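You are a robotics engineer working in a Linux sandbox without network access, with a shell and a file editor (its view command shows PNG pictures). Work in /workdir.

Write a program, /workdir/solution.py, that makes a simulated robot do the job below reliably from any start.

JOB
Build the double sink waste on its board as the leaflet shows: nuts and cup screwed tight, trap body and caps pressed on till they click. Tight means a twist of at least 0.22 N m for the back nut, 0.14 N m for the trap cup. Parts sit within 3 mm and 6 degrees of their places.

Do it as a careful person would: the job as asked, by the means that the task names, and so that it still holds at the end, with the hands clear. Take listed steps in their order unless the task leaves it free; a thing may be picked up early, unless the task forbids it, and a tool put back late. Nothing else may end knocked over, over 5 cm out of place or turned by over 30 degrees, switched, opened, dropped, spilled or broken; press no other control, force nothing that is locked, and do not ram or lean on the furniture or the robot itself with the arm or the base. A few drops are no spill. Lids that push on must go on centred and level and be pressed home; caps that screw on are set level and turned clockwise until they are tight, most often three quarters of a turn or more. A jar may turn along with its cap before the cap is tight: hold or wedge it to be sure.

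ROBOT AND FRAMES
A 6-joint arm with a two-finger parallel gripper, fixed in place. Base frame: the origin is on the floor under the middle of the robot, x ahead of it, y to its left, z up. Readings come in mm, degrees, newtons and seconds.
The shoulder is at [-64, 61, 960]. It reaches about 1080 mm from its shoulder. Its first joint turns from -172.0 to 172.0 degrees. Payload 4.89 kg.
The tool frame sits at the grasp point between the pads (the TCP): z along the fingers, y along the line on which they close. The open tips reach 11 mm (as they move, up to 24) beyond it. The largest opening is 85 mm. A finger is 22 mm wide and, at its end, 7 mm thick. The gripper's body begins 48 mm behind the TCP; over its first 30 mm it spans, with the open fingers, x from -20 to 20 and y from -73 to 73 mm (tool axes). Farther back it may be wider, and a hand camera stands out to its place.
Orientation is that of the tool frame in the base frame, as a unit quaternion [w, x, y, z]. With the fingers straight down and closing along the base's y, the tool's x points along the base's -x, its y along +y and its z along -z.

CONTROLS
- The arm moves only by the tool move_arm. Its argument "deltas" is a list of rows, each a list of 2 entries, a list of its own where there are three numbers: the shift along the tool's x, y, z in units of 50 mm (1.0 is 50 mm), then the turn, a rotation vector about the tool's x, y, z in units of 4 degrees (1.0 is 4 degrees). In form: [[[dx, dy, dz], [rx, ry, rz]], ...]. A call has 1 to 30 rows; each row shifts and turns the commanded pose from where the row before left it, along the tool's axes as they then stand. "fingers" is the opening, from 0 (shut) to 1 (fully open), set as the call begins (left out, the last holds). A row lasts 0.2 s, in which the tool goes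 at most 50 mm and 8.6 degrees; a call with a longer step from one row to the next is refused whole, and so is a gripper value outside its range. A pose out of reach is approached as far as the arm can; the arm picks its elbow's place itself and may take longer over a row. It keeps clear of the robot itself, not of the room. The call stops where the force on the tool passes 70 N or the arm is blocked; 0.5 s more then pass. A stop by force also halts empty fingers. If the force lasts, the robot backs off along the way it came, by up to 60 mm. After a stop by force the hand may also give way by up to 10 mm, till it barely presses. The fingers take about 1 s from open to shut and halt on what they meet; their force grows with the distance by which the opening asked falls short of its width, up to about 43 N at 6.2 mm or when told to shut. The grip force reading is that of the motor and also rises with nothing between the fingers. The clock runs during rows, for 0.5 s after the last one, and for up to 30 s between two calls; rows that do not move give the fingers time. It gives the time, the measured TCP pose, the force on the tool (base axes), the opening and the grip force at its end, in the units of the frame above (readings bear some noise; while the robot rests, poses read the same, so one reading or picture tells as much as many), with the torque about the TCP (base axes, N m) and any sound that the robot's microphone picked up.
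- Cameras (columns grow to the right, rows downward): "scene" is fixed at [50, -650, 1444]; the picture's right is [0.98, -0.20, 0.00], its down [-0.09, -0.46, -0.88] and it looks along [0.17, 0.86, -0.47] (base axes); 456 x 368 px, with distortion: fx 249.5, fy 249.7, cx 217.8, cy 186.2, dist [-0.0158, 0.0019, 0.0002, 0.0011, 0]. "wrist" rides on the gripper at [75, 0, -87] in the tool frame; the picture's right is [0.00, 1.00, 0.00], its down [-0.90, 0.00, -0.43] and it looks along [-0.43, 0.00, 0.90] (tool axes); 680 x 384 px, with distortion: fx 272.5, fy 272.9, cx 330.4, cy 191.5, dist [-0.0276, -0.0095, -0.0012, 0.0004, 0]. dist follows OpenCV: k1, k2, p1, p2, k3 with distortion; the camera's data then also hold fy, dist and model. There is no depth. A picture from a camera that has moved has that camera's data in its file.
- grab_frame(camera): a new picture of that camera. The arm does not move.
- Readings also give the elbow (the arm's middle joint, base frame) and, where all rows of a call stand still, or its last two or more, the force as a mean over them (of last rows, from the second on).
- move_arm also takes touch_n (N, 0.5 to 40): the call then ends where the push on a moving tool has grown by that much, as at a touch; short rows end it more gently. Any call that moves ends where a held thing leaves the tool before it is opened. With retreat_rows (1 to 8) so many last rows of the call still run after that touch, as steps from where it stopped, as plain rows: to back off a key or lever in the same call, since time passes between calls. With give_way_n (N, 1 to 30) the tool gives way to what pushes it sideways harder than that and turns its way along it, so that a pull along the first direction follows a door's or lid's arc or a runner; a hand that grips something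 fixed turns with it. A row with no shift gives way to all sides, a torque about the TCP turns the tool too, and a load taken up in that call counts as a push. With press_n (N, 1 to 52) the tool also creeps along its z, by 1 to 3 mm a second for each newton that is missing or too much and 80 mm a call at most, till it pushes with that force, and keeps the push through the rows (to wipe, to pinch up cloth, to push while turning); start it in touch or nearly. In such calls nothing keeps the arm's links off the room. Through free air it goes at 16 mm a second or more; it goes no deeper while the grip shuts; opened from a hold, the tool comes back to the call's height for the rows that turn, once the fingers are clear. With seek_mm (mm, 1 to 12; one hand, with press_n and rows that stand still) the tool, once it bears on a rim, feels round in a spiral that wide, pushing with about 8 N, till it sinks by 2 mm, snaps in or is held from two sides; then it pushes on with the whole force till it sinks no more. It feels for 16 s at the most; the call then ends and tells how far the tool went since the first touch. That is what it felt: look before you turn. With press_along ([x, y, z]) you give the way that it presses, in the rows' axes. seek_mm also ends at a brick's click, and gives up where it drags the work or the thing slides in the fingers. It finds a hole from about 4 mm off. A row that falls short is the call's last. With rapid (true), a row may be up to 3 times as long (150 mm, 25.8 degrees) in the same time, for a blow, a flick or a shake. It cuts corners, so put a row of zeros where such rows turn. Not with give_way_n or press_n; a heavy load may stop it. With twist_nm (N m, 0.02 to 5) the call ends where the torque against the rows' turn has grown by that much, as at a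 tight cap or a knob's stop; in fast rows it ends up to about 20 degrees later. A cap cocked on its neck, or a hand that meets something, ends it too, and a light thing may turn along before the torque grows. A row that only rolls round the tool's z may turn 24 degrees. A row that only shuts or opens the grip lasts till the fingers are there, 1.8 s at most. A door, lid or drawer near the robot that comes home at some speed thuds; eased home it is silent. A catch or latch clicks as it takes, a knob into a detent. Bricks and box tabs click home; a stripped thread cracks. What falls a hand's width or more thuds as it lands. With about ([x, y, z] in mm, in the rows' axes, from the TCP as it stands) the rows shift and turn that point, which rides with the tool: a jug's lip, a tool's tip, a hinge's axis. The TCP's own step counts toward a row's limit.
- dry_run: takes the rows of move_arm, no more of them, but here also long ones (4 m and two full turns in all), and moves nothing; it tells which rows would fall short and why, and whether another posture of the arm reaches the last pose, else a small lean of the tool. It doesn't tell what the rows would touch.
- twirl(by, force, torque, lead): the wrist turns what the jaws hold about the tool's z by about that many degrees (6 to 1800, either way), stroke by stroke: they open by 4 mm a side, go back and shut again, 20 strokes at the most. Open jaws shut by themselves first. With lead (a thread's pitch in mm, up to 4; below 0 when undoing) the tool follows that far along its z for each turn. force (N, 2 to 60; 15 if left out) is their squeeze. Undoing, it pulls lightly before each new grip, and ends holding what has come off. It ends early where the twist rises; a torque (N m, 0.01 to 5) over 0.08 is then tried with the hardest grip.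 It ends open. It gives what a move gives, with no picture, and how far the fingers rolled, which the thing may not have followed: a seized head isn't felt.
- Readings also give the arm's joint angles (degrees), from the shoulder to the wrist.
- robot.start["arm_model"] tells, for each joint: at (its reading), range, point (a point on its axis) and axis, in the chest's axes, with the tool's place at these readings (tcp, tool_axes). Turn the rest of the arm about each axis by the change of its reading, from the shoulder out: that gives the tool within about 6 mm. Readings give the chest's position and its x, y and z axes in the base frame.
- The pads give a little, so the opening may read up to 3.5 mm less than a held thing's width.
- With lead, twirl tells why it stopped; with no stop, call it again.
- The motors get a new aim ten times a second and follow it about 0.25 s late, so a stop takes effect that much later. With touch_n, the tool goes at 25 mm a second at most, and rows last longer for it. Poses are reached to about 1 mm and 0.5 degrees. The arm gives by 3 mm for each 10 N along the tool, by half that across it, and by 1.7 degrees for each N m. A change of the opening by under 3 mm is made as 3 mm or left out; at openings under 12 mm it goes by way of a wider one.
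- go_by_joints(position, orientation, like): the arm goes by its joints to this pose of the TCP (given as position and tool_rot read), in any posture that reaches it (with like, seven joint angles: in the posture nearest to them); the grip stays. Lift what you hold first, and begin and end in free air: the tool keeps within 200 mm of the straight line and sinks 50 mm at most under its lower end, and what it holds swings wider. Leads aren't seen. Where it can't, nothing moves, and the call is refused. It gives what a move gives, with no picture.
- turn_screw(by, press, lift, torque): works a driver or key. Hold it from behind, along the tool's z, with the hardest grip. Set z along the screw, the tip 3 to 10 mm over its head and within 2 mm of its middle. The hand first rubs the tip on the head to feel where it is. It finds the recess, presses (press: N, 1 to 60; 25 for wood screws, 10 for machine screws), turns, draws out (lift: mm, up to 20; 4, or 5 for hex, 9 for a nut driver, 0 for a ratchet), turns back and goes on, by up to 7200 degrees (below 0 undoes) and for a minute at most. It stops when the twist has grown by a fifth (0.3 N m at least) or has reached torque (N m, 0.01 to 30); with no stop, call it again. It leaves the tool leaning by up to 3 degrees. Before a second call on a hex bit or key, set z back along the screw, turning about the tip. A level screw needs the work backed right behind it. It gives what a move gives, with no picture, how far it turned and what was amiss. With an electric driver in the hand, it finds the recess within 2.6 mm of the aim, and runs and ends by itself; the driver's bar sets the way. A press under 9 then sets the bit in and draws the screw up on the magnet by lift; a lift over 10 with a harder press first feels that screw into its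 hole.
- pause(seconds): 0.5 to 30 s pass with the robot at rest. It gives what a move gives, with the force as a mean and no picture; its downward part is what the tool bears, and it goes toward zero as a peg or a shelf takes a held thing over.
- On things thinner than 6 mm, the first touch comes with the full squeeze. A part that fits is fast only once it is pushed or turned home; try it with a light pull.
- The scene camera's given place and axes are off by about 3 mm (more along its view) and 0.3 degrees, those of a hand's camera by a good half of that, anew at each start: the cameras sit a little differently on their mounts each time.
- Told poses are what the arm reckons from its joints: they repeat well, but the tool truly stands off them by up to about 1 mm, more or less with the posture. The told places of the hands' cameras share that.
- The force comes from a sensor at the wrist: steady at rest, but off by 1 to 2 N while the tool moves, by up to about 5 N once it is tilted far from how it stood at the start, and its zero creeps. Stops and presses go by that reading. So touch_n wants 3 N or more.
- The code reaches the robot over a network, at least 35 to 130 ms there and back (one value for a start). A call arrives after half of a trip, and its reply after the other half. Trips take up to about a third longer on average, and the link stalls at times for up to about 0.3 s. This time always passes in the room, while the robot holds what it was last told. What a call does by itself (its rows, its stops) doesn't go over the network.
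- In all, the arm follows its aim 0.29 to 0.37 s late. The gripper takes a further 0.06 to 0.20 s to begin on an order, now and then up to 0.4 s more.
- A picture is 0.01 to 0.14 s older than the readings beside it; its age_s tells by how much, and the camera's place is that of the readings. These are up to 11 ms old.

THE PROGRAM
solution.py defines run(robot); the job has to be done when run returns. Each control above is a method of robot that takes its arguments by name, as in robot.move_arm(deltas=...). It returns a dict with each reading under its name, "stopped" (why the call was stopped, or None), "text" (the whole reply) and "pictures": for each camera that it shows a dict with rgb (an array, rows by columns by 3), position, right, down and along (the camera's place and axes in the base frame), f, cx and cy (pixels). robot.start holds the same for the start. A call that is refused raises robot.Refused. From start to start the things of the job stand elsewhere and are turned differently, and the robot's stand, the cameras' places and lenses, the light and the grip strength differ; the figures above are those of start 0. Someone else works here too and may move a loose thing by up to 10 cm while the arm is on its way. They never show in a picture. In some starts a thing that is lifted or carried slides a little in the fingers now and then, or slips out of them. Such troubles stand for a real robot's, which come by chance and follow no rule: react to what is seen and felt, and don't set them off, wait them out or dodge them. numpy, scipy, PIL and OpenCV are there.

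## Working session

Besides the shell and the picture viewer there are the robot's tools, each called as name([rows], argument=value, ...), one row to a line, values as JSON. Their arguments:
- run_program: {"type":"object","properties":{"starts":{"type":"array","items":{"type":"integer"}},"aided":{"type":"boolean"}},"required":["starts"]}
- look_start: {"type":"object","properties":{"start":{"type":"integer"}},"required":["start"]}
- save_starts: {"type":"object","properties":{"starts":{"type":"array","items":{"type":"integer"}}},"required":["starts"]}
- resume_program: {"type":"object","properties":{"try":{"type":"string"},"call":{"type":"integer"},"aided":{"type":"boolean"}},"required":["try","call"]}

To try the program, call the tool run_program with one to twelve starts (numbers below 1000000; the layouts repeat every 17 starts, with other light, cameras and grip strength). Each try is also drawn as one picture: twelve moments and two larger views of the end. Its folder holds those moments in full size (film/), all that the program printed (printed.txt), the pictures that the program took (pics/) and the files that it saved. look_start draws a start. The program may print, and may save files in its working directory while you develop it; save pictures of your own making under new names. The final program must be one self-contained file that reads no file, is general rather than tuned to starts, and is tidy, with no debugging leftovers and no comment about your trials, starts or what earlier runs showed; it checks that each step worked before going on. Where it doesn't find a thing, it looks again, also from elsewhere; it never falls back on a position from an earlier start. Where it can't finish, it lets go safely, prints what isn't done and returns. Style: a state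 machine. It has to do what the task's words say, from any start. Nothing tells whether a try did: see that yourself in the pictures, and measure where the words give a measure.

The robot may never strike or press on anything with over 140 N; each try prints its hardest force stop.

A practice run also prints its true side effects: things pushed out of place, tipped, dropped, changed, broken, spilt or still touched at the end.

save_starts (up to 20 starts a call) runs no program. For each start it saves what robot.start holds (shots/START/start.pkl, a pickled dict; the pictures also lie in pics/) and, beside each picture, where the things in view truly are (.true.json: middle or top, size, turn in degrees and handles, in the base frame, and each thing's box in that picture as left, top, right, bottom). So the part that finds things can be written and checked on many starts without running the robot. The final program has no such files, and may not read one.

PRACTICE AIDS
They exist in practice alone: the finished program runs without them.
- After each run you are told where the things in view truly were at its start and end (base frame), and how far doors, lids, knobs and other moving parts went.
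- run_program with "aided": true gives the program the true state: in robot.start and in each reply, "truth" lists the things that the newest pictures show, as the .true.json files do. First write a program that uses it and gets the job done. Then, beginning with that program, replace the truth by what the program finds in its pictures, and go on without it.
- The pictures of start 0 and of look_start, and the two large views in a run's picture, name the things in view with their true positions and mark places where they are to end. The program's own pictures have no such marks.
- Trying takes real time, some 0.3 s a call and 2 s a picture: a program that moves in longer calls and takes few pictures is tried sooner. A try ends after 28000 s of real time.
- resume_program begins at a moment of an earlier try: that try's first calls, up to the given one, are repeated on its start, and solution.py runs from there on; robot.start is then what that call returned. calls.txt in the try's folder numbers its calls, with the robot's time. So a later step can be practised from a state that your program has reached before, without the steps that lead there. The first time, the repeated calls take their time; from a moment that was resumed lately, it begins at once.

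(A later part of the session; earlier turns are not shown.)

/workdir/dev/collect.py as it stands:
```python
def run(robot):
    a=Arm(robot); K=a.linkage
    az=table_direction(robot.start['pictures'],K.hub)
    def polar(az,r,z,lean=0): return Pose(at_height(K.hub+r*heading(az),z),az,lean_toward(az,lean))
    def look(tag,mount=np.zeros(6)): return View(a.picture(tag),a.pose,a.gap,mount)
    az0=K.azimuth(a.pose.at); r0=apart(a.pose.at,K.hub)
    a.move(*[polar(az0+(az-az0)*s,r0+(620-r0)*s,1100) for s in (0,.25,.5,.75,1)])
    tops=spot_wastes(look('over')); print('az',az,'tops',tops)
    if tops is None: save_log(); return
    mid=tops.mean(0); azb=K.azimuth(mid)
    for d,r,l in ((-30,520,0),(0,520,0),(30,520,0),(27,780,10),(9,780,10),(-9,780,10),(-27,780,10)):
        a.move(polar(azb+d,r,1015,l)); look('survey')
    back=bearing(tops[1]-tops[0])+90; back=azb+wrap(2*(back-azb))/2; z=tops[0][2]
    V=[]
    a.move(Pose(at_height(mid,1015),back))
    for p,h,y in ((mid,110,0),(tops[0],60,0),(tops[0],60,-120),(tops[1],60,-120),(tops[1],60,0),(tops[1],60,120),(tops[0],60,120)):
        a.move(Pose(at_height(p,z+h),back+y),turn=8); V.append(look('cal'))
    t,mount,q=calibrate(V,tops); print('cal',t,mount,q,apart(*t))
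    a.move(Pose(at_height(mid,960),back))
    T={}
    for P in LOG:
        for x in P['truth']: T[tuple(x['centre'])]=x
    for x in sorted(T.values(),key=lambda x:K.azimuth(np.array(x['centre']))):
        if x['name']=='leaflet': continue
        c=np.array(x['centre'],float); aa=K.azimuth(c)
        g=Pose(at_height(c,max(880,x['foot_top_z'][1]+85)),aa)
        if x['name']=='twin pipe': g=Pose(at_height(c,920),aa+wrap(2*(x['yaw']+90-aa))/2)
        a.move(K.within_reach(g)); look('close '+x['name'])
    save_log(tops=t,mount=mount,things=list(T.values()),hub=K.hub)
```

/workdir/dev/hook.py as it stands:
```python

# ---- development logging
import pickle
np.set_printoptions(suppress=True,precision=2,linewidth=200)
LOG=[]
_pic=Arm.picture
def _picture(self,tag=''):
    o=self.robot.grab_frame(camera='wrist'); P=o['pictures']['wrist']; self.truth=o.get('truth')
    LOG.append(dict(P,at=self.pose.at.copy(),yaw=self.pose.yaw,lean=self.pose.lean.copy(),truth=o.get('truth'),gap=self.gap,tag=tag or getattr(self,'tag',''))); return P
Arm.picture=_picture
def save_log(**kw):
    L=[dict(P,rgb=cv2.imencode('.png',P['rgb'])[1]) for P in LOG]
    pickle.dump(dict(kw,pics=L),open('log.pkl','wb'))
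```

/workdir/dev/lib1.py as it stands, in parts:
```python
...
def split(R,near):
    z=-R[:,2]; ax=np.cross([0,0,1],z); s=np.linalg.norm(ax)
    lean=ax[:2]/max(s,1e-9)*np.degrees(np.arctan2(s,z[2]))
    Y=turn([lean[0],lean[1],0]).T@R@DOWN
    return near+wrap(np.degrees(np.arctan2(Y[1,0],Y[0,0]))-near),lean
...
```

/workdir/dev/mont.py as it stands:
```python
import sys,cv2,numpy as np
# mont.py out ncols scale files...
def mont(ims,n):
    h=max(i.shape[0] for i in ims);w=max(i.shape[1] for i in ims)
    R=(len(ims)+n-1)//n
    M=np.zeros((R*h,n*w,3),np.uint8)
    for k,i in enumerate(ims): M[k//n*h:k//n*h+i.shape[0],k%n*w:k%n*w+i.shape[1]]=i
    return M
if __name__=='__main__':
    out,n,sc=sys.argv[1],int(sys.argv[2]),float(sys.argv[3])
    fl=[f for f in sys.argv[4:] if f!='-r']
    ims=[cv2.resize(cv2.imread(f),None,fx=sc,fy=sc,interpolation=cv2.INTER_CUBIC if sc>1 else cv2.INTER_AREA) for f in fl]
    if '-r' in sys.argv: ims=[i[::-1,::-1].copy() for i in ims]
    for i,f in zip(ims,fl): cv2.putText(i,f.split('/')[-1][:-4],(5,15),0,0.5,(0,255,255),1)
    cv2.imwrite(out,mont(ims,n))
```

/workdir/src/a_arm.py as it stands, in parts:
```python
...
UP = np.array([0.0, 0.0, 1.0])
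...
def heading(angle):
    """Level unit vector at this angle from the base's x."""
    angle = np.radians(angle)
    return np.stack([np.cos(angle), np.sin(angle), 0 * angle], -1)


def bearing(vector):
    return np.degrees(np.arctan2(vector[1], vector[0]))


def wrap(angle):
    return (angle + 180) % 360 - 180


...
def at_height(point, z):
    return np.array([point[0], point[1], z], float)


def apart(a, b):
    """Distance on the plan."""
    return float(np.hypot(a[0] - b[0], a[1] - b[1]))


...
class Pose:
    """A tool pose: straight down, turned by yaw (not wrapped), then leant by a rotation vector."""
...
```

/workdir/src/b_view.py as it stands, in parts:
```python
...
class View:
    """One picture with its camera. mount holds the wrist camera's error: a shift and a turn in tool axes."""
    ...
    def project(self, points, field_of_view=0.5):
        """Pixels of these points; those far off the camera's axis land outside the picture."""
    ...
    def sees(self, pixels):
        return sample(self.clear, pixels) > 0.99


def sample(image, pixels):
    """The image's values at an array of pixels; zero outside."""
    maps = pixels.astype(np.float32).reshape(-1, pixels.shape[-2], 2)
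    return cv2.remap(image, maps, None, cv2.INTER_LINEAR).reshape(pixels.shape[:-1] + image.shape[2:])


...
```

run_program(starts=[44,45,46,47,48,49,50], aided=true)

```text
start 44: the program ran to its end; ended at 4 s after 2 calls; force stops 0; side effects: none; picture: runs/022_start44/film.png
truly, at the start (base frame, mm): twin pipe middle [835.0, 399.0, 766.0], turned 95.0 degrees; seal ring middle [560.0, 650.0, 724.0], turned -116.0 degrees; gasket middle [583.0, 545.0, 724.0], turned -131.0 degrees; seal ring middle [717.0, 118.0, 724.0], turned -171.0 degrees; dip tube middle [629.0, 102.0, 743.0], turned 95.0 degrees; back nut middle [721.0, 648.0, 727.0], turned -179.0 degrees; blanking cap middle [574.0, 423.0, 729.0], turned -4.0 degrees; back nut middle [552.0, 57.0, 727.0], turned -95.0 degrees; blanking cap middle [610.0, 335.0, 729.0], turned -14.0 degrees; trap body middle [869.0, 677.0, 754.0], turned 115.0 degrees; trap cup middle [840.0, 174.0, 744.0], turned -173.0 degrees
truly, at the end (base frame, mm): twin pipe middle [835.0, 399.0, 766.0], turned 95.0 degrees; gasket middle [717.0, 782.0, 724.0], turned 92.0 degrees; seal ring middle [560.0, 650.0, 724.0], turned -116.0 degrees; gasket middle [583.0, 545.0, 724.0], turned -131.0 degrees; seal ring middle [717.0, 118.0, 724.0], turned -171.0 degrees; dip tube middle [629.0, 102.0, 743.0], turned 95.0 degrees; back nut middle [721.0, 648.0, 727.0], turned -179.0 degrees; blanking cap middle [574.0, 423.0, 729.0], turned -4.0 degrees; back nut middle [552.0, 57.0, 727.0], turned -95.0 degrees; blanking cap middle [610.0, 335.0, 729.0], turned -14.0 degrees; trap body middle [869.0, 677.0, 754.0], turned 115.0 degrees; trap cup middle [840.0, 174.0, 744.0], turned -173.0 degrees
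az 26.491275381908025 tops None

start 45: the program ran to its end; ended at 69 s after 56 calls; force stops 0; side effects: none; picture: runs/022_start45/film.png
truly, at the start (base frame, mm): twin pipe middle [879.0, 242.0, 766.0], turned -85.0 degrees; gasket middle [674.0, 620.0, 724.0], turned 97.0 degrees; seal ring middle [580.0, 433.0, 724.0], turned -46.0 degrees; gasket middle [701.0, -33.0, 724.0], turned 8.0 degrees; seal ring middle [622.0, -39.0, 724.0], turned -12.0 degrees; dip tube middle [719.0, -161.0, 743.0], turned 31.0 degrees; back nut middle [790.0, 456.0, 727.0], turned 66.0 degrees; blanking cap middle [674.0, 125.0, 729.0], turned 176.0 degrees; back nut middle [632.0, 284.0, 727.0], turned -39.0 degrees; blanking cap middle [791.0, -63.0, 729.0], turned 175.0 degrees; trap body middle [930.0, 589.0, 754.0], turned 45.0 degrees; trap cup middle [890.0, 52.0, 744.0], turned -172.0 degrees
truly, at the end (base frame, mm): twin pipe middle [879.0, 242.0, 766.0], turned -85.0 degrees; gasket middle [674.0, 620.0, 724.0], turned 97.0 degrees; seal ring middle [580.0, 433.0, 724.0], turned -46.0 degrees; gasket middle [701.0, -33.0, 724.0], turned 8.0 degrees; seal ring middle [622.0, -39.0, 724.0], turned -12.0 degrees; dip tube middle [719.0, -161.0, 743.0], turned 31.0 degrees; back nut middle [790.0, 456.0, 727.0], turned 66.0 degrees; blanking cap middle [674.0, 125.0, 729.0], turned 176.0 degrees; back nut middle [632.0, 284.0, 727.0], turned -39.0 degrees; blanking cap middle [791.0, -63.0, 729.0], turned 175.0 degrees; trap body middle [930.0, 589.0, 754.0], turned 45.0 degrees; trap cup middle [890.0, 52.0, 744.0], turned -172.0 degrees
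az 26.54125904337734 tops [[758.5 134.3 797. ]
 [758.5 354.3 797. ]]
cal [[759.27 139.41 797.93]
 [759.35 359.47 797.93]] [-1.27  2.19 -0.   -0.14 -0.07  0.03] 1.0 220.06809371209522

start 46: the program ran to its end; ended at 72 s after 56 calls; force stops 0; side effects: none; picture: runs/022_start46/film.png
truly, at the start (base frame, mm): twin pipe middle [880.0, 390.0, 766.0], turned -85.0 degrees; gasket middle [624.0, 359.0, 724.0], turned 157.0 degrees; gasket middle [763.0, 160.0, 724.0], turned 59.0 degrees; seal ring middle [645.0, 224.0, 724.0], turned 32.0 degrees; dip tube middle [837.0, 163.0, 743.0], turned -76.0 degrees; back nut middle [793.0, 706.0, 727.0], turned -37.0 degrees; blanking cap middle [673.0, 445.0, 729.0], turned 178.0 degrees; back nut middle [841.0, -24.0, 727.0], turned 174.0 degrees; blanking cap middle [629.0, 519.0, 729.0], turned -37.0 degrees; trap body middle [678.0, 750.0, 754.0], turned -30.0 degrees; trap cup middle [645.0, 88.0, 744.0], turned 173.0 degrees
truly, at the end (base frame, mm): twin pipe middle [880.0, 390.0, 766.0], turned -85.0 degrees; gasket middle [624.0, 359.0, 724.0], turned 157.0 degrees; seal ring middle [878.0, 586.0, 724.0], turned -107.0 degrees; gasket middle [763.0, 160.0, 724.0], turned 59.0 degrees; seal ring middle [645.0, 224.0, 724.0], turned 32.0 degrees; dip tube middle [837.0, 163.0, 743.0], turned -76.0 degrees; back nut middle [793.0, 706.0, 727.0], turned -37.0 degrees; blanking cap middle [673.0, 445.0, 729.0], turned 178.0 degrees; back nut middle [841.0, -24.0, 727.0], turned 174.0 degrees; blanking cap middle [629.0, 519.0, 729.0], turned -37.0 degrees; trap body middle [678.0, 750.0, 754.0], turned -30.0 degrees; trap cup middle [645.0, 88.0, 744.0], turned 173.0 degrees
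az 36.05745444815859 tops [[760.32 287.93 789.76]
 [760.32 507.93 789.76]]
cal [[759.92 289.93 792.08]
 [759.78 509.88 792.08]] [-1.42  1.95  0.    0.07 -0.05  0.02] 1.0 219.94711097813766

start 47: the program ran to its end; ended at 64 s after 56 calls; force stops 0; side effects: none; picture: runs/022_start47/film.png
truly, at the start (base frame, mm): twin pipe middle [734.0, 405.0, 766.0], turned -84.0 degrees; gasket middle [572.0, 647.0, 724.0], turned -38.0 degrees; seal ring middle [622.0, 513.0, 724.0], turned -176.0 degrees; gasket middle [547.0, 418.0, 724.0], turned 97.0 degrees; seal ring middle [527.0, 282.0, 724.0], turned -153.0 degrees; dip tube middle [650.0, -23.0, 743.0], turned 110.0 degrees; back nut middle [743.0, 631.0, 727.0], turned 32.0 degrees; blanking cap middle [492.0, 353.0, 729.0], turned -80.0 degrees; back nut middle [748.0, -111.0, 727.0], turned -171.0 degrees; blanking cap middle [715.0, 0.0, 729.0], turned -66.0 degrees; trap body middle [532.0, 522.0, 754.0], turned 157.0 degrees; trap cup middle [772.0, 202.0, 744.0], turned -162.0 degrees
truly, at the end (base frame, mm): twin pipe middle [734.0, 405.0, 766.0], turned -84.0 degrees; gasket middle [572.0, 647.0, 724.0], turned -38.0 degrees; seal ring middle [622.0, 513.0, 724.0], turned -176.0 degrees; gasket middle [547.0, 418.0, 724.0], turned 97.0 degrees; seal ring middle [527.0, 282.0, 724.0], turned -153.0 degrees; dip tube middle [650.0, -23.0, 743.0], turned 110.0 degrees; back nut middle [743.0, 631.0, 727.0], turned 32.0 degrees; blanking cap middle [492.0, 353.0, 729.0], turned -80.0 degrees; back nut middle [748.0, -111.0, 727.0], turned -171.0 degrees; blanking cap middle [715.0, 0.0, 729.0], turned -66.0 degrees; trap body middle [532.0, 522.0, 754.0], turned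 157.0 degrees; trap cup middle [772.0, 202.0, 744.0], turned -162.0 degrees
az 17.716836499882408 tops [[655.7  408.5  800.52]
 [655.7  188.5  800.52]]
cal [[660.4  410.35 799.75]
 [660.38 190.28 799.75]] [-3.48  0.84  0.    0.08  0.    0.25] 1.0 220.07080305092774

start 48: the program ran to its end; ended at 73 s after 56 calls; force stops 0; side effects: none; picture: runs/022_start48/film.png
truly, at the start (base frame, mm): twin pipe middle [823.0, 225.0, 766.0], turned -91.0 degrees; gasket middle [597.0, 373.0, 724.0], turned 19.0 degrees; seal ring middle [571.0, 556.0, 724.0], turned -116.0 degrees; gasket middle [588.0, 219.0, 724.0], turned -21.0 degrees; seal ring middle [576.0, 64.0, 724.0], turned 11.0 degrees; dip tube middle [772.0, -100.0, 743.0], turned 49.0 degrees; back nut middle [804.0, 423.0, 727.0], turned 175.0 degrees; blanking cap middle [722.0, 426.0, 729.0], turned 108.0 degrees; back nut middle [799.0, -174.0, 727.0], turned 120.0 degrees; blanking cap middle [640.0, -146.0, 729.0], turned 64.0 degrees; trap body middle [789.0, 553.0, 754.0], turned -11.0 degrees; trap cup middle [779.0, -15.0, 744.0], turned 20.0 degrees
truly, at the end (base frame, mm): twin pipe middle [823.0, 225.0, 766.0], turned -91.0 degrees; gasket middle [597.0, 373.0, 724.0], turned 19.0 degrees; seal ring middle [571.0, 556.0, 724.0], turned -116.0 degrees; gasket middle [588.0, 219.0, 724.0], turned -21.0 degrees; seal ring middle [576.0, 64.0, 724.0], turned 11.0 degrees; dip tube middle [772.0, -100.0, 743.0], turned 49.0 degrees; back nut middle [804.0, 423.0, 727.0], turned 175.0 degrees; blanking cap middle [722.0, 426.0, 729.0], turned 108.0 degrees; back nut middle [799.0, -174.0, 727.0], turned 120.0 degrees; blanking cap middle [640.0, -146.0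, 729.0], turned 64.0 degrees; trap body middle [789.0, 553.0, 754.0], turned -11.0 degrees; trap cup middle [779.0, -15.0, 744.0], turned 20.0 degrees
az 23.27452521034451 tops [[709.55 306.94 793.42]
 [709.55  86.94 793.42]]
cal [[709.99 309.58 794.6 ]
 [710.16  89.71 794.6 ]] [-0.21  1.73  0.    0.07 -0.15  0.08] 1.0 219.87169655764384

start 49: the program ran to its end; ended at 71 s after 56 calls; force stops 0; side effects: none; picture: runs/022_start49/film.png
truly, at the start (base frame, mm): twin pipe middle [757.0, 284.0, 766.0], turned -90.0 degrees; gasket middle [682.0, 593.0, 724.0], turned 120.0 degrees; seal ring middle [601.0, 663.0, 724.0], turned 1.0 degrees; gasket middle [521.0, 201.0, 724.0], turned -128.0 degrees; seal ring middle [569.0, -28.0, 724.0], turned 53.0 degrees; dip tube middle [708.0, -34.0, 743.0], turned 6.0 degrees; back nut middle [531.0, 409.0, 727.0], turned 18.0 degrees; blanking cap middle [482.0, 495.0, 729.0], turned 82.0 degrees; back nut middle [816.0, -2.0, 727.0], turned -17.0 degrees; blanking cap middle [555.0, 549.0, 729.0], turned 129.0 degrees; trap body middle [823.0, 558.0, 754.0], turned 9.0 degrees; trap cup middle [543.0, 108.0, 744.0], turned -14.0 degrees
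truly, at the end (base frame, mm): twin pipe middle [757.0, 284.0, 766.0], turned -90.0 degrees; gasket middle [682.0, 593.0, 724.0], turned 120.0 degrees; seal ring middle [601.0, 663.0, 724.0], turned 1.0 degrees; gasket middle [521.0, 201.0, 724.0], turned -128.0 degrees; dip tube middle [708.0, -34.0, 743.0], turned 6.0 degrees; back nut middle [531.0, 409.0, 727.0], turned 18.0 degrees; blanking cap middle [482.0, 495.0, 729.0], turned 82.0 degrees; back nut middle [816.0, -2.0, 727.0], turned -17.0 degrees; blanking cap middle [555.0, 549.0, 729.0], turned 129.0 degrees; trap body middle [823.0, 558.0, 754.0], turned 9.0 degrees; trap cup middle [543.0, 108.0, 744.0], turned -14.0 degrees
az 19.750643793125867 tops [[660.49 189.05 793.41]
 [660.49 409.05 793.41]]
cal [[660.26 190.63 794.41]
 [660.1  410.49 794.41]] [-0.07 -0.19  0.   -0.15 -0.08 -0.17] 1.0 219.86470532982153

start 50: the program ran to its end; ended at 68 s after 56 calls; force stops 0; side effects: none; picture: runs/022_start50/film.png
truly, at the start (base frame, mm): twin pipe middle [818.0, 306.0, 766.0], turned -86.0 degrees; gasket middle [564.0, 406.0, 724.0], turned -167.0 degrees; seal ring middle [743.0, 564.0, 724.0], turned -178.0 degrees; gasket middle [795.0, 58.0, 724.0], turned 121.0 degrees; seal ring middle [892.0, 37.0, 724.0], turned 174.0 degrees; dip tube middle [572.0, 26.0, 743.0], turned 143.0 degrees; back nut middle [827.0, 637.0, 727.0], turned -108.0 degrees; blanking cap middle [641.0, 452.0, 729.0], turned -12.0 degrees; back nut middle [603.0, 107.0, 727.0], turned 163.0 degrees; blanking cap middle [602.0, 194.0, 729.0], turned 111.0 degrees; trap body middle [638.0, 522.0, 754.0], turned -98.0 degrees; trap cup middle [697.0, 73.0, 744.0], turned 121.0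 degrees
truly, at the end (base frame, mm): twin pipe middle [818.0, 306.0, 766.0], turned -86.0 degrees; gasket middle [564.0, 406.0, 724.0], turned -167.0 degrees; seal ring middle [743.0, 564.0, 724.0], turned -178.0 degrees; gasket middle [795.0, 58.0, 724.0], turned 121.0 degrees; seal ring middle [892.0, 37.0, 724.0], turned 174.0 degrees; dip tube middle [572.0, 26.0, 743.0], turned 143.0 degrees; back nut middle [827.0, 637.0, 727.0], turned -108.0 degrees; blanking cap middle [641.0, 452.0, 729.0], turned -12.0 degrees; back nut middle [603.0, 107.0, 727.0], turned 163.0 degrees; blanking cap middle [602.0, 194.0, 729.0], turned 111.0 degrees; trap body middle [638.0, 522.0, 754.0], turned -98.0 degrees; trap cup middle [697.0, 73.0, 744.0], turned 121.0 degrees; leaflet middle [982.0, 312.0, 853.0], turned -90.0 degrees
az -4.947401209961539 tops [[712.89 408.83 793.43]
 [710.87 188.84 793.43]]
cal [[710.14 410.06 793.86]
 [710.18 190.15 793.86]] [ 0.01  0.3  -0.    0.08 -0.11 -0.3 ] 1.0 219.90939447046964
```

```bash
cd /workdir && ls runs/021_start41/pics runs/022_start45/pics | head -20; python3 dev/mont.py pics/m.png 2 1 runs/021_start41/pics/*_wrist.png runs/022_start44/pics/*_wrist.png; du -sh runs; df -h . | tail -1
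```

```text
runs/021_start41/pics:
000_scene.json
000_scene.png
000_wrist.json
000_wrist.png
002_wrist.json
002_wrist.png

runs/022_start45/pics:
000_scene.json
000_scene.png
000_wrist.json
000_wrist.png
002_wrist.json
002_wrist.png
005_wrist.json
005_wrist.png
007_wrist.json
007_wrist.png
009_wrist.json
658M	runs
/dev/vda        252G  2.1G   80G   3% /
```

View /workdir/pics/m.png

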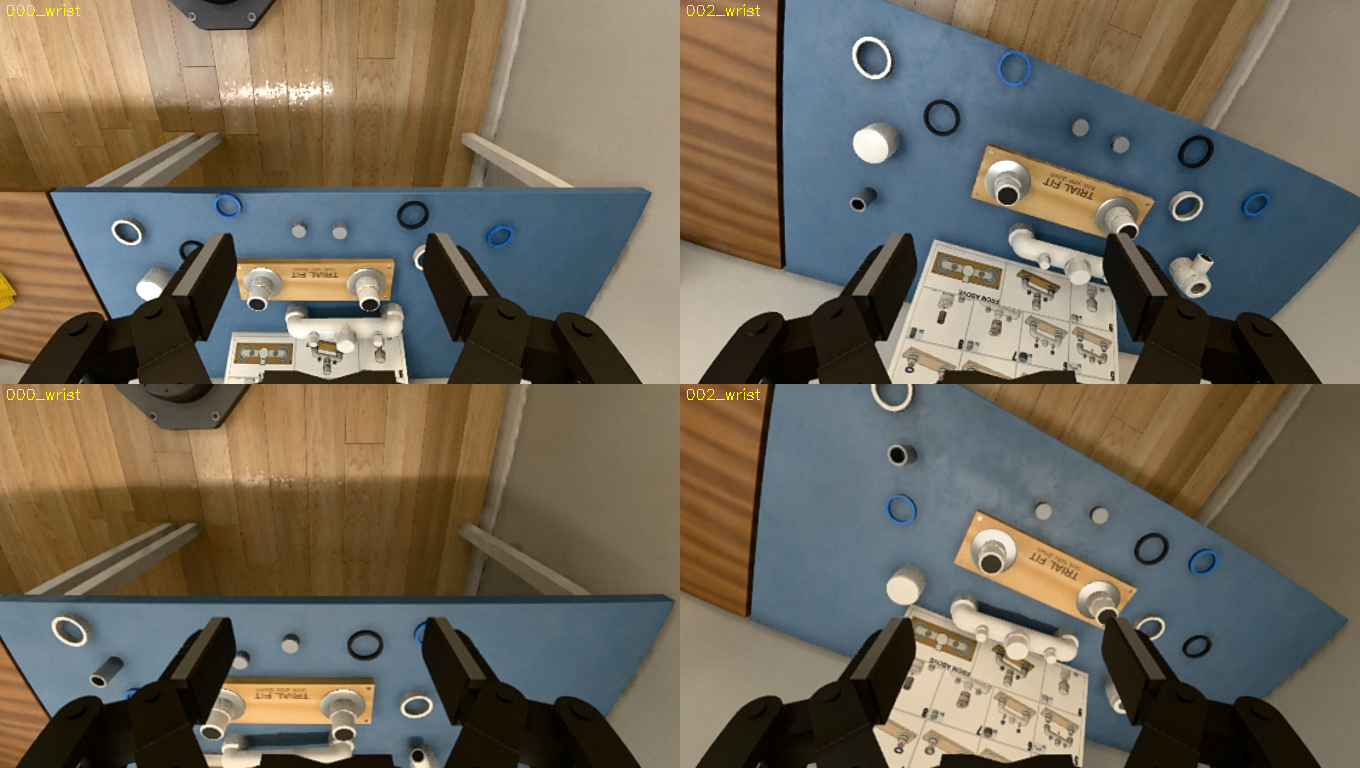

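```bash
cd /workdir && sed -i 's/r0+(620-r0)\*s/r0+(720-r0)*s/' dev/collect.py && cat src/a_arm.py src/b_view.py dev/hook.py dev/collect.py > solution.py
```

```text
(no output)
```

run_program(starts=[41,44], aided=true)

```text
start 41: the program ran to its end; ended at 67 s after 56 calls; force stops 0; side effects: none; picture: runs/023_start41/film.png
truly, at the start (base frame, mm): twin pipe middle [865.0, 415.0, 766.0], turned -89.0 degrees; gasket middle [601.0, 541.0, 724.0], turned 38.0 degrees; seal ring middle [650.0, 725.0, 724.0], turned -164.0 degrees; gasket middle [692.0, 100.0, 724.0], turned 2.0 degrees; seal ring middle [581.0, 189.0, 724.0], turned -62.0 degrees; dip tube middle [877.0, -1.0, 743.0], turned 108.0 degrees; back nut middle [700.0, 586.0, 727.0], turned 155.0 degrees; blanking cap middle [630.0, 323.0, 729.0], turned -21.0 degrees; back nut middle [637.0, -20.0, 727.0], turned 132.0 degrees; blanking cap middle [634.0, 401.0, 729.0], turned 18.0 degrees; trap body middle [822.0, 671.0, 754.0], turned 94.0 degrees; trap cup middle [762.0, 9.0, 744.0], turned -97.0 degrees
truly, at the end (base frame, mm): twin pipe middle [865.0, 415.0, 766.0], turned -89.0 degrees; gasket middle [601.0, 541.0, 724.0], turned 38.0 degrees; seal ring middle [650.0, 725.0, 724.0], turned -164.0 degrees; gasket middle [692.0, 100.0, 724.0], turned 2.0 degrees; seal ring middle [581.0, 189.0, 724.0], turned -62.0 degrees; dip tube middle [877.0, -1.0, 743.0], turned 108.0 degrees; back nut middle [700.0, 586.0, 727.0], turned 155.0 degrees; back nut middle [637.0, -20.0, 727.0], turned 132.0 degrees; trap body middle [822.0, 671.0, 754.0], turned 94.0 degrees; trap cup middle [762.0, 9.0, 744.0], turned -97.0 degrees
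az 19.16954328415129 tops [[761.32 236.03 793.43]
 [759.3  456.02 793.43]]
cal [[759.88 239.15 795.45]
 [759.81 459.05 795.45]] [ 1.14  0.14 -0.   -0.11 -0.28 -0.08] 0.9807692307692307 219.893000682743

start 44: the program ran to its end; ended at 72 s after 56 calls; force stops 0; side effects: none; picture: runs/023_start44/film.png
truly, at the start (base frame, mm): twin pipe middle [835.0, 399.0, 766.0], turned 95.0 degrees; seal ring middle [560.0, 650.0, 724.0], turned -116.0 degrees; gasket middle [583.0, 545.0, 724.0], turned -131.0 degrees; seal ring middle [717.0, 118.0, 724.0], turned -171.0 degrees; dip tube middle [629.0, 102.0, 743.0], turned 95.0 degrees; back nut middle [721.0, 648.0, 727.0], turned -179.0 degrees; blanking cap middle [574.0, 423.0, 729.0], turned -4.0 degrees; back nut middle [552.0, 57.0, 727.0], turned -95.0 degrees; blanking cap middle [610.0, 335.0, 729.0], turned -14.0 degrees; trap body middle [869.0, 677.0, 754.0], turned 115.0 degrees; trap cup middle [840.0, 174.0, 744.0], turned -173.0 degrees
truly, at the end (base frame, mm): twin pipe middle [835.0, 399.0, 766.0], turned 95.0 degrees; gasket middle [717.0, 782.0, 724.0], turned 92.0 degrees; seal ring middle [560.0, 650.0, 724.0], turned -116.0 degrees; gasket middle [583.0, 545.0, 724.0], turned -131.0 degrees; seal ring middle [717.0, 118.0, 724.0], turned -171.0 degrees; dip tube middle [629.0, 102.0, 743.0], turned 95.0 degrees; back nut middle [721.0, 648.0, 727.0], turned -179.0 degrees; blanking cap middle [574.0, 423.0, 729.0], turned -4.0 degrees; back nut middle [552.0, 57.0, 727.0], turned -95.0 degrees; trap body middle [869.0, 677.0, 754.0], turned 115.0 degrees; trap cup middle [840.0, 174.0, 744.0], turned -173.0 degrees
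az 26.491275381908025 tops [[710.4 509.3 797. ]
 [710.4 289.3 797. ]]
cal [[710.06 510.46 795.8 ]
 [710.17 290.4  795.8 ]] [ 0.44  1.17 -0.    0.07 -0.    0.09] 1.0 220.0533182637047
```

```bash
cd /workdir && cat > dev/data.py <<'E'
import sys,glob,pickle,numpy as np,cv2,os
sys.path.insert(0,'/workdir/dev')
from mont import mont
_src=''.join(open(f).read() for f in sorted(glob.glob('/workdir/src/*.py')))
open('/tmp/S_mod.py','w').write(_src); sys.path.insert(0,'/tmp')
from S_mod import *
np.set_printoptions(suppress=True,precision=2,linewidth=200)
def load(path):
    d=pickle.load(open(path,'rb'))
    for P in d['pics']: P['rgb']=cv2.imdecode(P['rgb'],1)
    return d
def dataset(n):
    d=load(sorted(glob.glob(f'/workdir/runs/02[0-3]_start{n+34}/log.pkl'))[-1])
    d['mount']=d['mount'].copy(); d['mount'][2]=d['tops'][0][2]-797; d['tops'][:,2]=797
    for P in d['pics']: P['view']=View(P,Pose(P['at'],P['yaw'],P['lean']),P['gap'],d['mount'])
    a,b=d['tops']; mid=(a+b)/2; back=bearing(b-a)+90; azb=bearing(mid-d['hub']); d['back']=azb+wrap(2*(back-azb))/2; d['mid']=mid
    return d
def axis_of(t):
    c=np.array(t['centre'],float); c[2]=t['foot_top_z'][0]
    if t['name']=='trap body': c-=14.5*heading(t['yaw']+90)
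    return c
E
cat > /tmp/lf.py <<'E'
import sys; sys.path.insert(0,'/workdir/dev')
from data import *
ims=[]
for n in range(17):
    d=dataset(n); L=[t for t in d['things'] if t['name']=='leaflet']
    if not L: print(n,'none'); continue
    L=L[0]; c=np.array(L['centre']); b=heading(d['back']); u=heading(d['back']+90)
    print(n,'board',d['mid'][:2],'back %.1f'%d['back'],'leaflet u %.0f v %.0f yaw %.0f'%((c-d['mid'])@u,(c-d['mid'])@b,wrap(L['yaw']+90-d['back'])),L['size'],
      ' '.join('%s(%.0f,%.0f)'%(t['name'].split()[-1],(np.array(t['centre'])-c)@u,(np.array(t['centre'])-c)@b+96) for t in d['things'] if t['name']!='leaflet' and (np.array(t['centre'])-c)@b>-96-70))
    lb=heading(L['yaw']+90); lu=heading(L['yaw']+180); up=lb*np.sin(np.radians(27))+UP*np.cos(np.radians(27))
    foot=at_height(c,720)-96*lb
    S,T=np.meshgrid(np.arange(220,-220,-1.),np.arange(150,-10,-1.)); G=foot+S[...,None]*lu+T[...,None]*up
    best=max([P['view'] for P in d['pics']],key=lambda v:v.sees(v.project(G[:,:130])).mean()*1000-np.linalg.norm(v.eye-G[80,60]))
    ims.append(sample(best.rgb,best.project(G))[...,::-1].clip(0,255).astype(np.uint8))
cv2.imwrite('/workdir/pics/m.png',mont(ims,3))
E
python3 /tmp/lf.py
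```

```text
0 board [659.15 400.12] back -0.0 leaflet u 0 v 275 yaw 0 [420.0, 193.0, 265.0] pipe(21,-64) cup(-279,-8)
1 board [710.29 349.63] back -0.1 leaflet u -0 v 269 yaw 1 [420.0, 193.0, 265.0] pipe(-32,-65) body(299,-65) cup(-346,-52)
2 board [660.57 300.41] back -0.0 leaflet u -87 v 264 yaw 1 [420.0, 193.0, 265.0] pipe(174,-59) tube(-263,-42)
3 board [710.53 200.64] back 0.0 leaflet u -1 v 273 yaw -0 [420.0, 193.0, 265.0] pipe(46,-64) body(278,-34)
4 board [709.75 249.29] back 0.0 leaflet u 36 v 266 yaw -1 [420.0, 193.0, 265.0] pipe(-29,-59) nut(-312,-66) cup(-296,38)
5 board [608.89 250.7 ] back 0.1 leaflet u -1 v 275 yaw -0 [420.0, 193.0, 265.0] pipe(-19,-64) nut(-310,38) body(303,-17)
6 board [610.22 299.82] back 0.0 leaflet u -7 v 266 yaw 1 [420.0, 193.0, 265.0] gasket(243,-58) gasket(-344,2) tube(-261,50) nut(340,2) cap(-108,-61)
7 board [759.85 349.1 ] back 0.0 leaflet u 1 v 274 yaw -0 [420.0, 193.0, 265.0] tube(-351,-61)
8 board [710.24 300.72] back 0.0 leaflet u -1 v 274 yaw -0 [420.0, 193.0, 265.0] pipe(-35,-60) nut(-263,-59)
9 board [ 501.59 -502.39] back -45.0 leaflet u -64 v 267 yaw 1 [420.0, 193.0, 265.0] pipe(78,-65) nut(326,-52)
10 board [710.11 400.43] back 0.0 leaflet u -1 v 274 yaw -0 [420.0, 193.0, 265.0] pipe(-1,-53) body(277,-19) cup(-226,-48)
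11 board [759.31 249.44] back -0.0 leaflet u 1 v 275 yaw 0 [420.0, 193.0, 265.0] pipe(-8,-59) body(339,-8) cup(-198,-48)
12 board [759.85 399.91] back 0.0 leaflet u -0 v 274 yaw -0 [420.0, 193.0, 265.0] pipe(-10,-58) ring(186,-60)
13 board [660.39 300.32] back -0.0 leaflet u -28 v 271 yaw 0 [420.0, 193.0, 265.0] cup(-70,-63)
14 board [710.08 199.64] back 0.0 leaflet u 77 v 265 yaw -1 [420.0, 193.0, 265.0] pipe(-52,-56)
15 board [660.18 300.56] back 0.0 leaflet u -33 v 262 yaw 2 [420.0, 193.0, 265.0] pipe(16,-69) nut(-270,-10) body(290,-3)
16 board [710.16 300.1 ] back 0.0 leaflet u 12 v 272 yaw -0 [420.0, 193.0, 265.0] pipe(-6,-68) ring(-275,6) nut(325,-59)
```

View /workdir/pics/m.png

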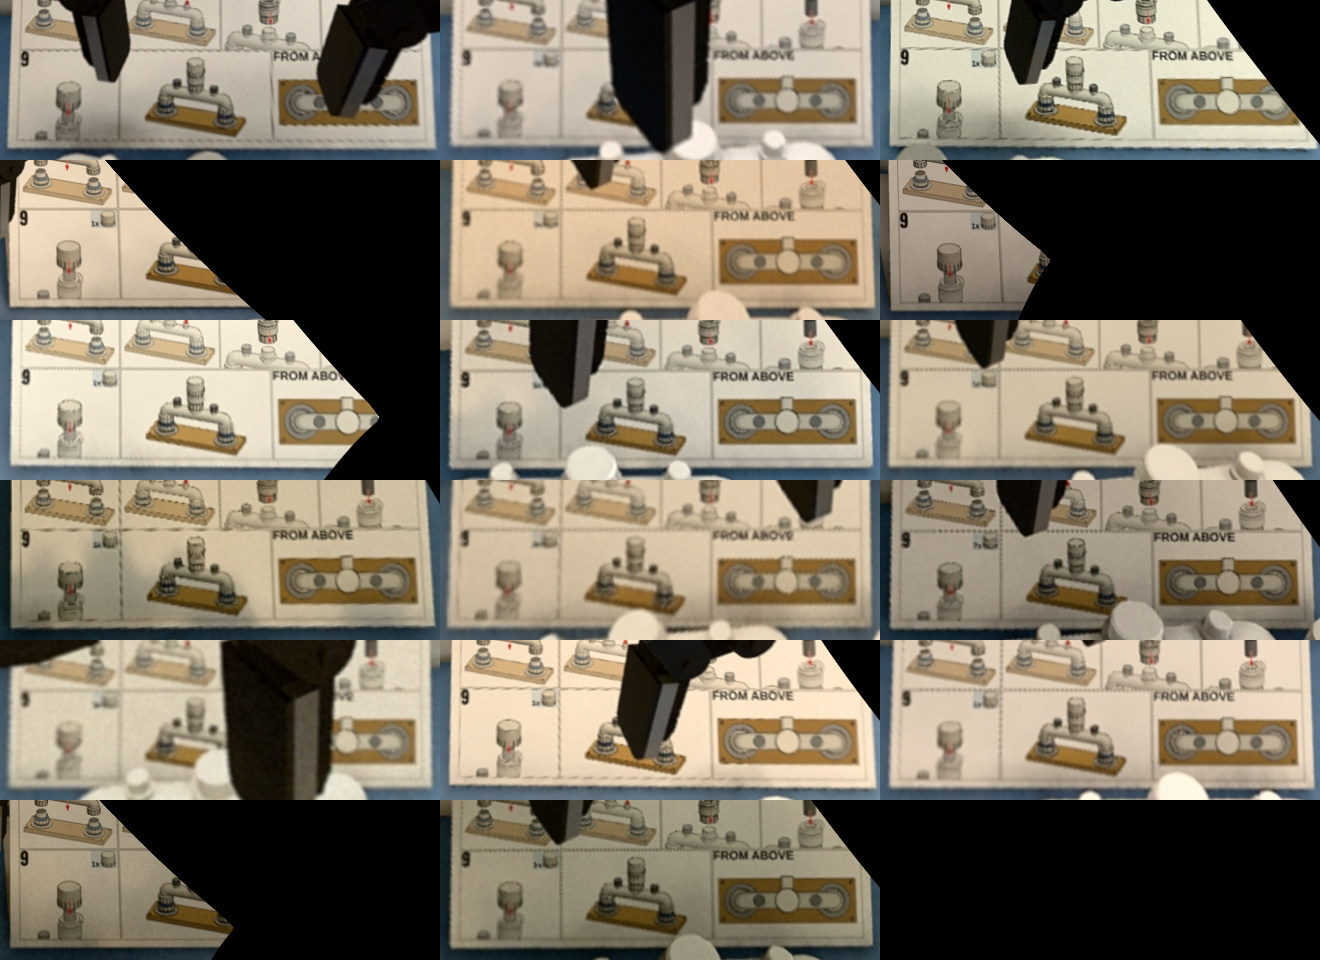

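```bash
cd /workdir && cat > /tmp/col.py <<'E'
import sys; sys.path.insert(0,'/workdir/dev')
from data import *
top={'gasket':(26.2,8),'seal ring':(22.7,8),'back nut':(25.5,15),'blanking cap':(7,18),'dip tube':(12.7,46),'trap cup':(15,49),'trap body':(20,68),'twin pipe':(10,92)}
A=np.arange(0,360,20.)
for n in range(17):
    d=dataset(n); V=[P['view'] for P in d['pics'] if P['tag']=='survey']
    tabs=[]
    for v in V:
        c=v.rgb[(v.clear>0)]; c=c[c[:,2]>1.15*c[:,0]]; tabs.append(np.median(c,0))
    tab=np.median(tabs,0); s='%2d tab %s '%(n,tab.astype(int))
    def f(c): L=np.log(c+6)-np.log(tab+6); return '%.2f/%.2f'%(np.median(L[:,0]-L[:,2]),np.median(L.mean(1)))
    for nm,(r,h) in top.items():
        t=[t for t in d['things'] if t['name']==nm][0]; X=axis_of(t)+r*heading(A)+h*UP; C=[]
        for P in d['pics']:
            if not P['tag'].startswith('close'): continue
            v=P['view']; px=v.project(X)
            if np.linalg.norm(v.eye-X[0])<320: C+=list(sample(v.rgb,px)[v.sees(px)])
        s+=nm.split()[-1][:4]+' '+f(np.array(C))+' '
    X=d['mid']-59*UP+30*heading(A); v=V[1]; s+='wood '+f(sample(v.rgb,v.project(X)))
    c=np.vstack([v.rgb[v.clear>0] for v in V]); c=c[c[:,2]>1.15*c[:,0]]; L=np.log(c+6)-np.log(tab+6)
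    print(s,np.percentile(L[:,0]-L[:,2],[1,99]),np.percentile(L.mean(1),[1,99]))
E
python3 /tmp/col.py
cat > /tmp/cl.py <<'E'
import sys; sys.path.insert(0,'/workdir/dev')
from data import *
ims=[]
for n in (1,5,8,12):
    d=dataset(n)
    for nm in ('gasket','seal ring','back nut','blanking cap','dip tube','trap cup','trap body'):
        P=[P for P in d['pics'] if P['tag']=='close '+nm][0]; t=min([t for t in d['things'] if t['name']==nm],key=lambda t:apart(t['centre'],P['at']))
        u=P['view'].project(np.array([t['centre']],float))[0]
        ims.append(cv2.resize(cv2.getRectSubPix(P['rgb'],(120,120),tuple(u))[::-1,::-1,::-1],None,fx=1.5,fy=1.5,interpolation=cv2.INTER_CUBIC))
cv2.imwrite('/workdir/pics/m.png',mont(ims,7))
E
python3 /tmp/cl.py
```

```text
 0 tab [ 76 102 123] gask 0.67/-1.65 ring -0.66/-0.14 nut 0.55/0.48 cap 0.47/0.19 tube 0.46/0.27 cup 0.55/0.77 body 0.56/0.76 pipe 0.56/0.64 wood 1.09/0.37 [-0.45  0.25] [-1.16  0.25]
 1 tab [ 78 102 127] gask 0.68/-1.61 ring -0.95/-0.26 nut 0.57/0.58 cap 0.49/0.28 tube 0.48/0.22 cup 0.55/0.81 body 0.57/0.76 pipe 0.56/0.80 wood 1.10/0.36 [-0.46  0.25] [-1.14  0.3 ]
 2 tab [ 81 107 124] gask 0.75/-1.60 ring -0.80/-0.20 nut 0.49/0.61 cap 0.42/0.35 tube 0.41/0.02 cup 0.48/0.74 body 0.52/0.23 pipe 0.53/0.35 wood 1.00/0.34 [-0.5   0.19] [-1.24  0.25]
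 3 tab [ 93 112 127] gask 0.77/-1.24 ring -0.93/-0.30 nut 0.49/0.66 cap 0.44/0.15 tube 0.41/0.34 cup 0.47/0.72 body 0.48/0.70 pipe 0.53/0.44 wood 1.01/0.35 [-0.24  0.14] [-0.95  0.28]
 4 tab [ 89 103 109] gask 0.96/-1.41 ring -0.58/-0.07 nut 0.48/0.62 cap 0.43/0.30 tube 0.41/0.28 cup 0.48/0.64 body 0.48/0.69 pipe 0.46/0.69 wood 1.00/0.44 [-0.19  0.06] [-1.02  0.23]
 5 tab [ 76  93 109] gask 0.66/-1.31 ring -0.95/-0.34 nut 0.49/0.61 cap 0.43/0.26 tube 0.40/0.28 cup 0.49/0.65 body 0.54/0.19 pipe 0.51/0.58 wood 0.99/0.47 [-0.4   0.15] [-1.03  0.25]
 6 tab [103 130 152] gask 0.90/-1.51 ring -0.72/-0.03 nut 0.48/0.50 cap 0.41/0.34 tube 0.39/0.17 cup 0.45/0.64 body 0.47/0.61 pipe 0.39/0.67 wood 0.90/0.40 [-0.15  0.18] [-0.67  0.27]
 7 tab [ 76 102 124] gask 0.74/-1.60 ring -1.17/-0.52 nut 0.60/0.67 cap 0.48/0.40 tube 0.46/0.34 cup 0.50/0.89 body 0.62/0.61 pipe 0.59/0.57 wood 1.13/0.43 [-0.51  0.24] [-1.13  0.38]
 8 tab [ 83 103 117] gask 0.93/-1.40 ring -0.77/-0.22 nut 0.53/0.55 cap 0.43/0.40 tube 0.43/0.18 cup 0.48/0.80 body 0.57/0.42 pipe 0.50/0.64 wood 1.05/0.38 [-0.31  0.15] [-1.06  0.27]
 9 tab [46 68 79] gask 1.16/-1.42 ring -1.03/-0.04 nut 0.67/0.63 cap 0.58/0.52 tube 0.57/0.53 cup 0.67/0.93 body 0.66/0.86 pipe 0.67/0.84 wood 1.36/0.51 [-0.48  0.23] [-1.01  0.4 ]Traceback (most recent call last):
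  File "/tmp/col.py", line 18, in <module>
    s+=nm.split()[-1][:4]+' '+f(np.array(C))+' '
                              ~^^^^^^^^^^^^^
  File "/tmp/col.py", line 11, in f
    def f(c): L=np.log(c+6)-np.log(tab+6); return '%.2f/%.2f'%(np.median(L[:,0]-L[:,2]),np.median(L.mean(1)))
                ~~~~~~~~~~~^~~~~~~~~~~~~~
ValueError: operands could not be broadcast together with shapes (0,) (3,) 
```

View /workdir/pics/m.png

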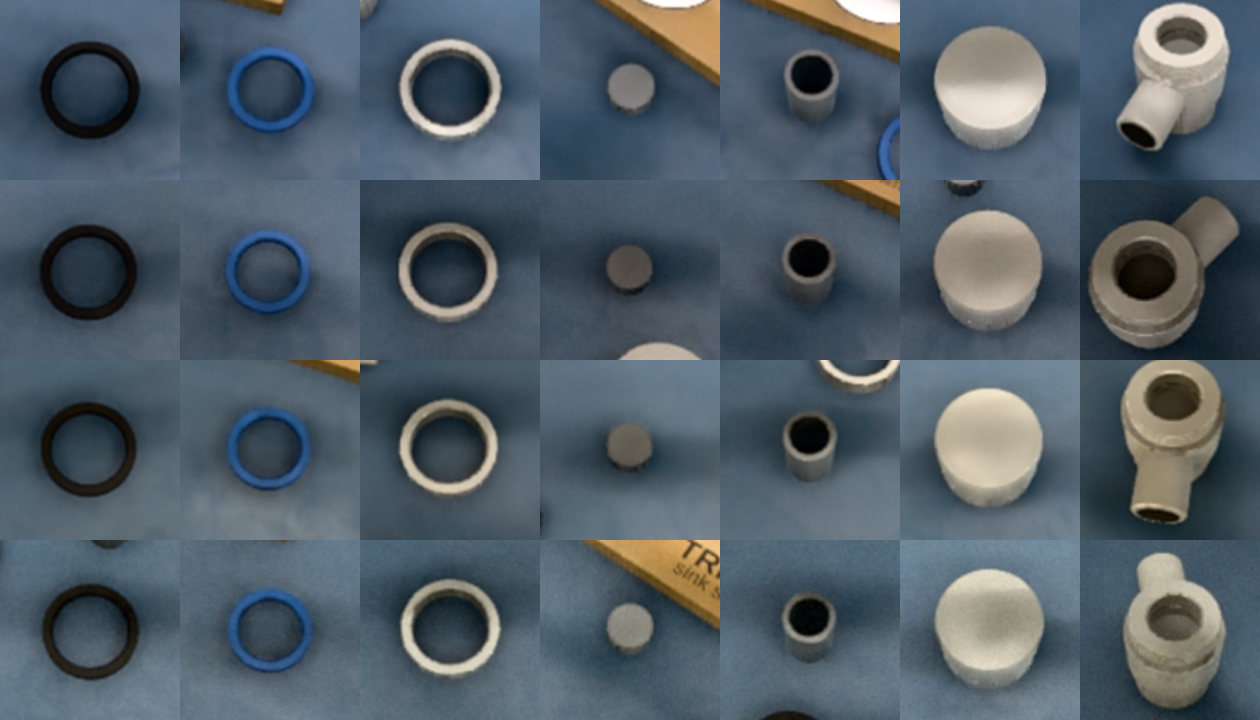

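```bash
cd /workdir && cat > /tmp/cl.py <<'E'
import sys; sys.path.insert(0,'/workdir/dev')
from data import *
ims=[]
for n in (5,9):
    d=dataset(n); V=[P['view'] for P in d['pics'] if P['tag']=='survey']
    c=np.vstack([v.rgb[v.clear>0] for v in V]); tab=np.median(c[c[:,2]>1.15*c[:,0]],0)
    rows=[[],[],[]]
    for nm in ('gasket','seal ring','back nut','blanking cap','dip tube','trap cup','trap body'):
        P=[P for P in d['pics'] if P['tag']=='close '+nm][0]; t=min([t for t in d['things'] if t['name']==nm],key=lambda t:apart(t['centre'],P['at']))
        u=P['view'].project(np.array([t['centre']],float))[0]
        im=cv2.getRectSubPix(P['rgb'],(120,120),tuple(u))[::-1,::-1]; N=im/tab
        w=N[...,0]-N[...,2]; l=w/(N[...,0]+N[...,2]+.3)
        g=lambda a:cv2.resize(np.dstack([a.clip(0,255).astype(np.uint8)]*3),None,fx=1.5,fy=1.5)
        rows[0].append(g(128+w*200)); rows[1].append(g(128+l*450))
    ims+=rows[0]+rows[1]
cv2.imwrite('/workdir/pics/m.png',mont(ims,7))
E
python3 /tmp/cl.py
```

```text
(no output)
```

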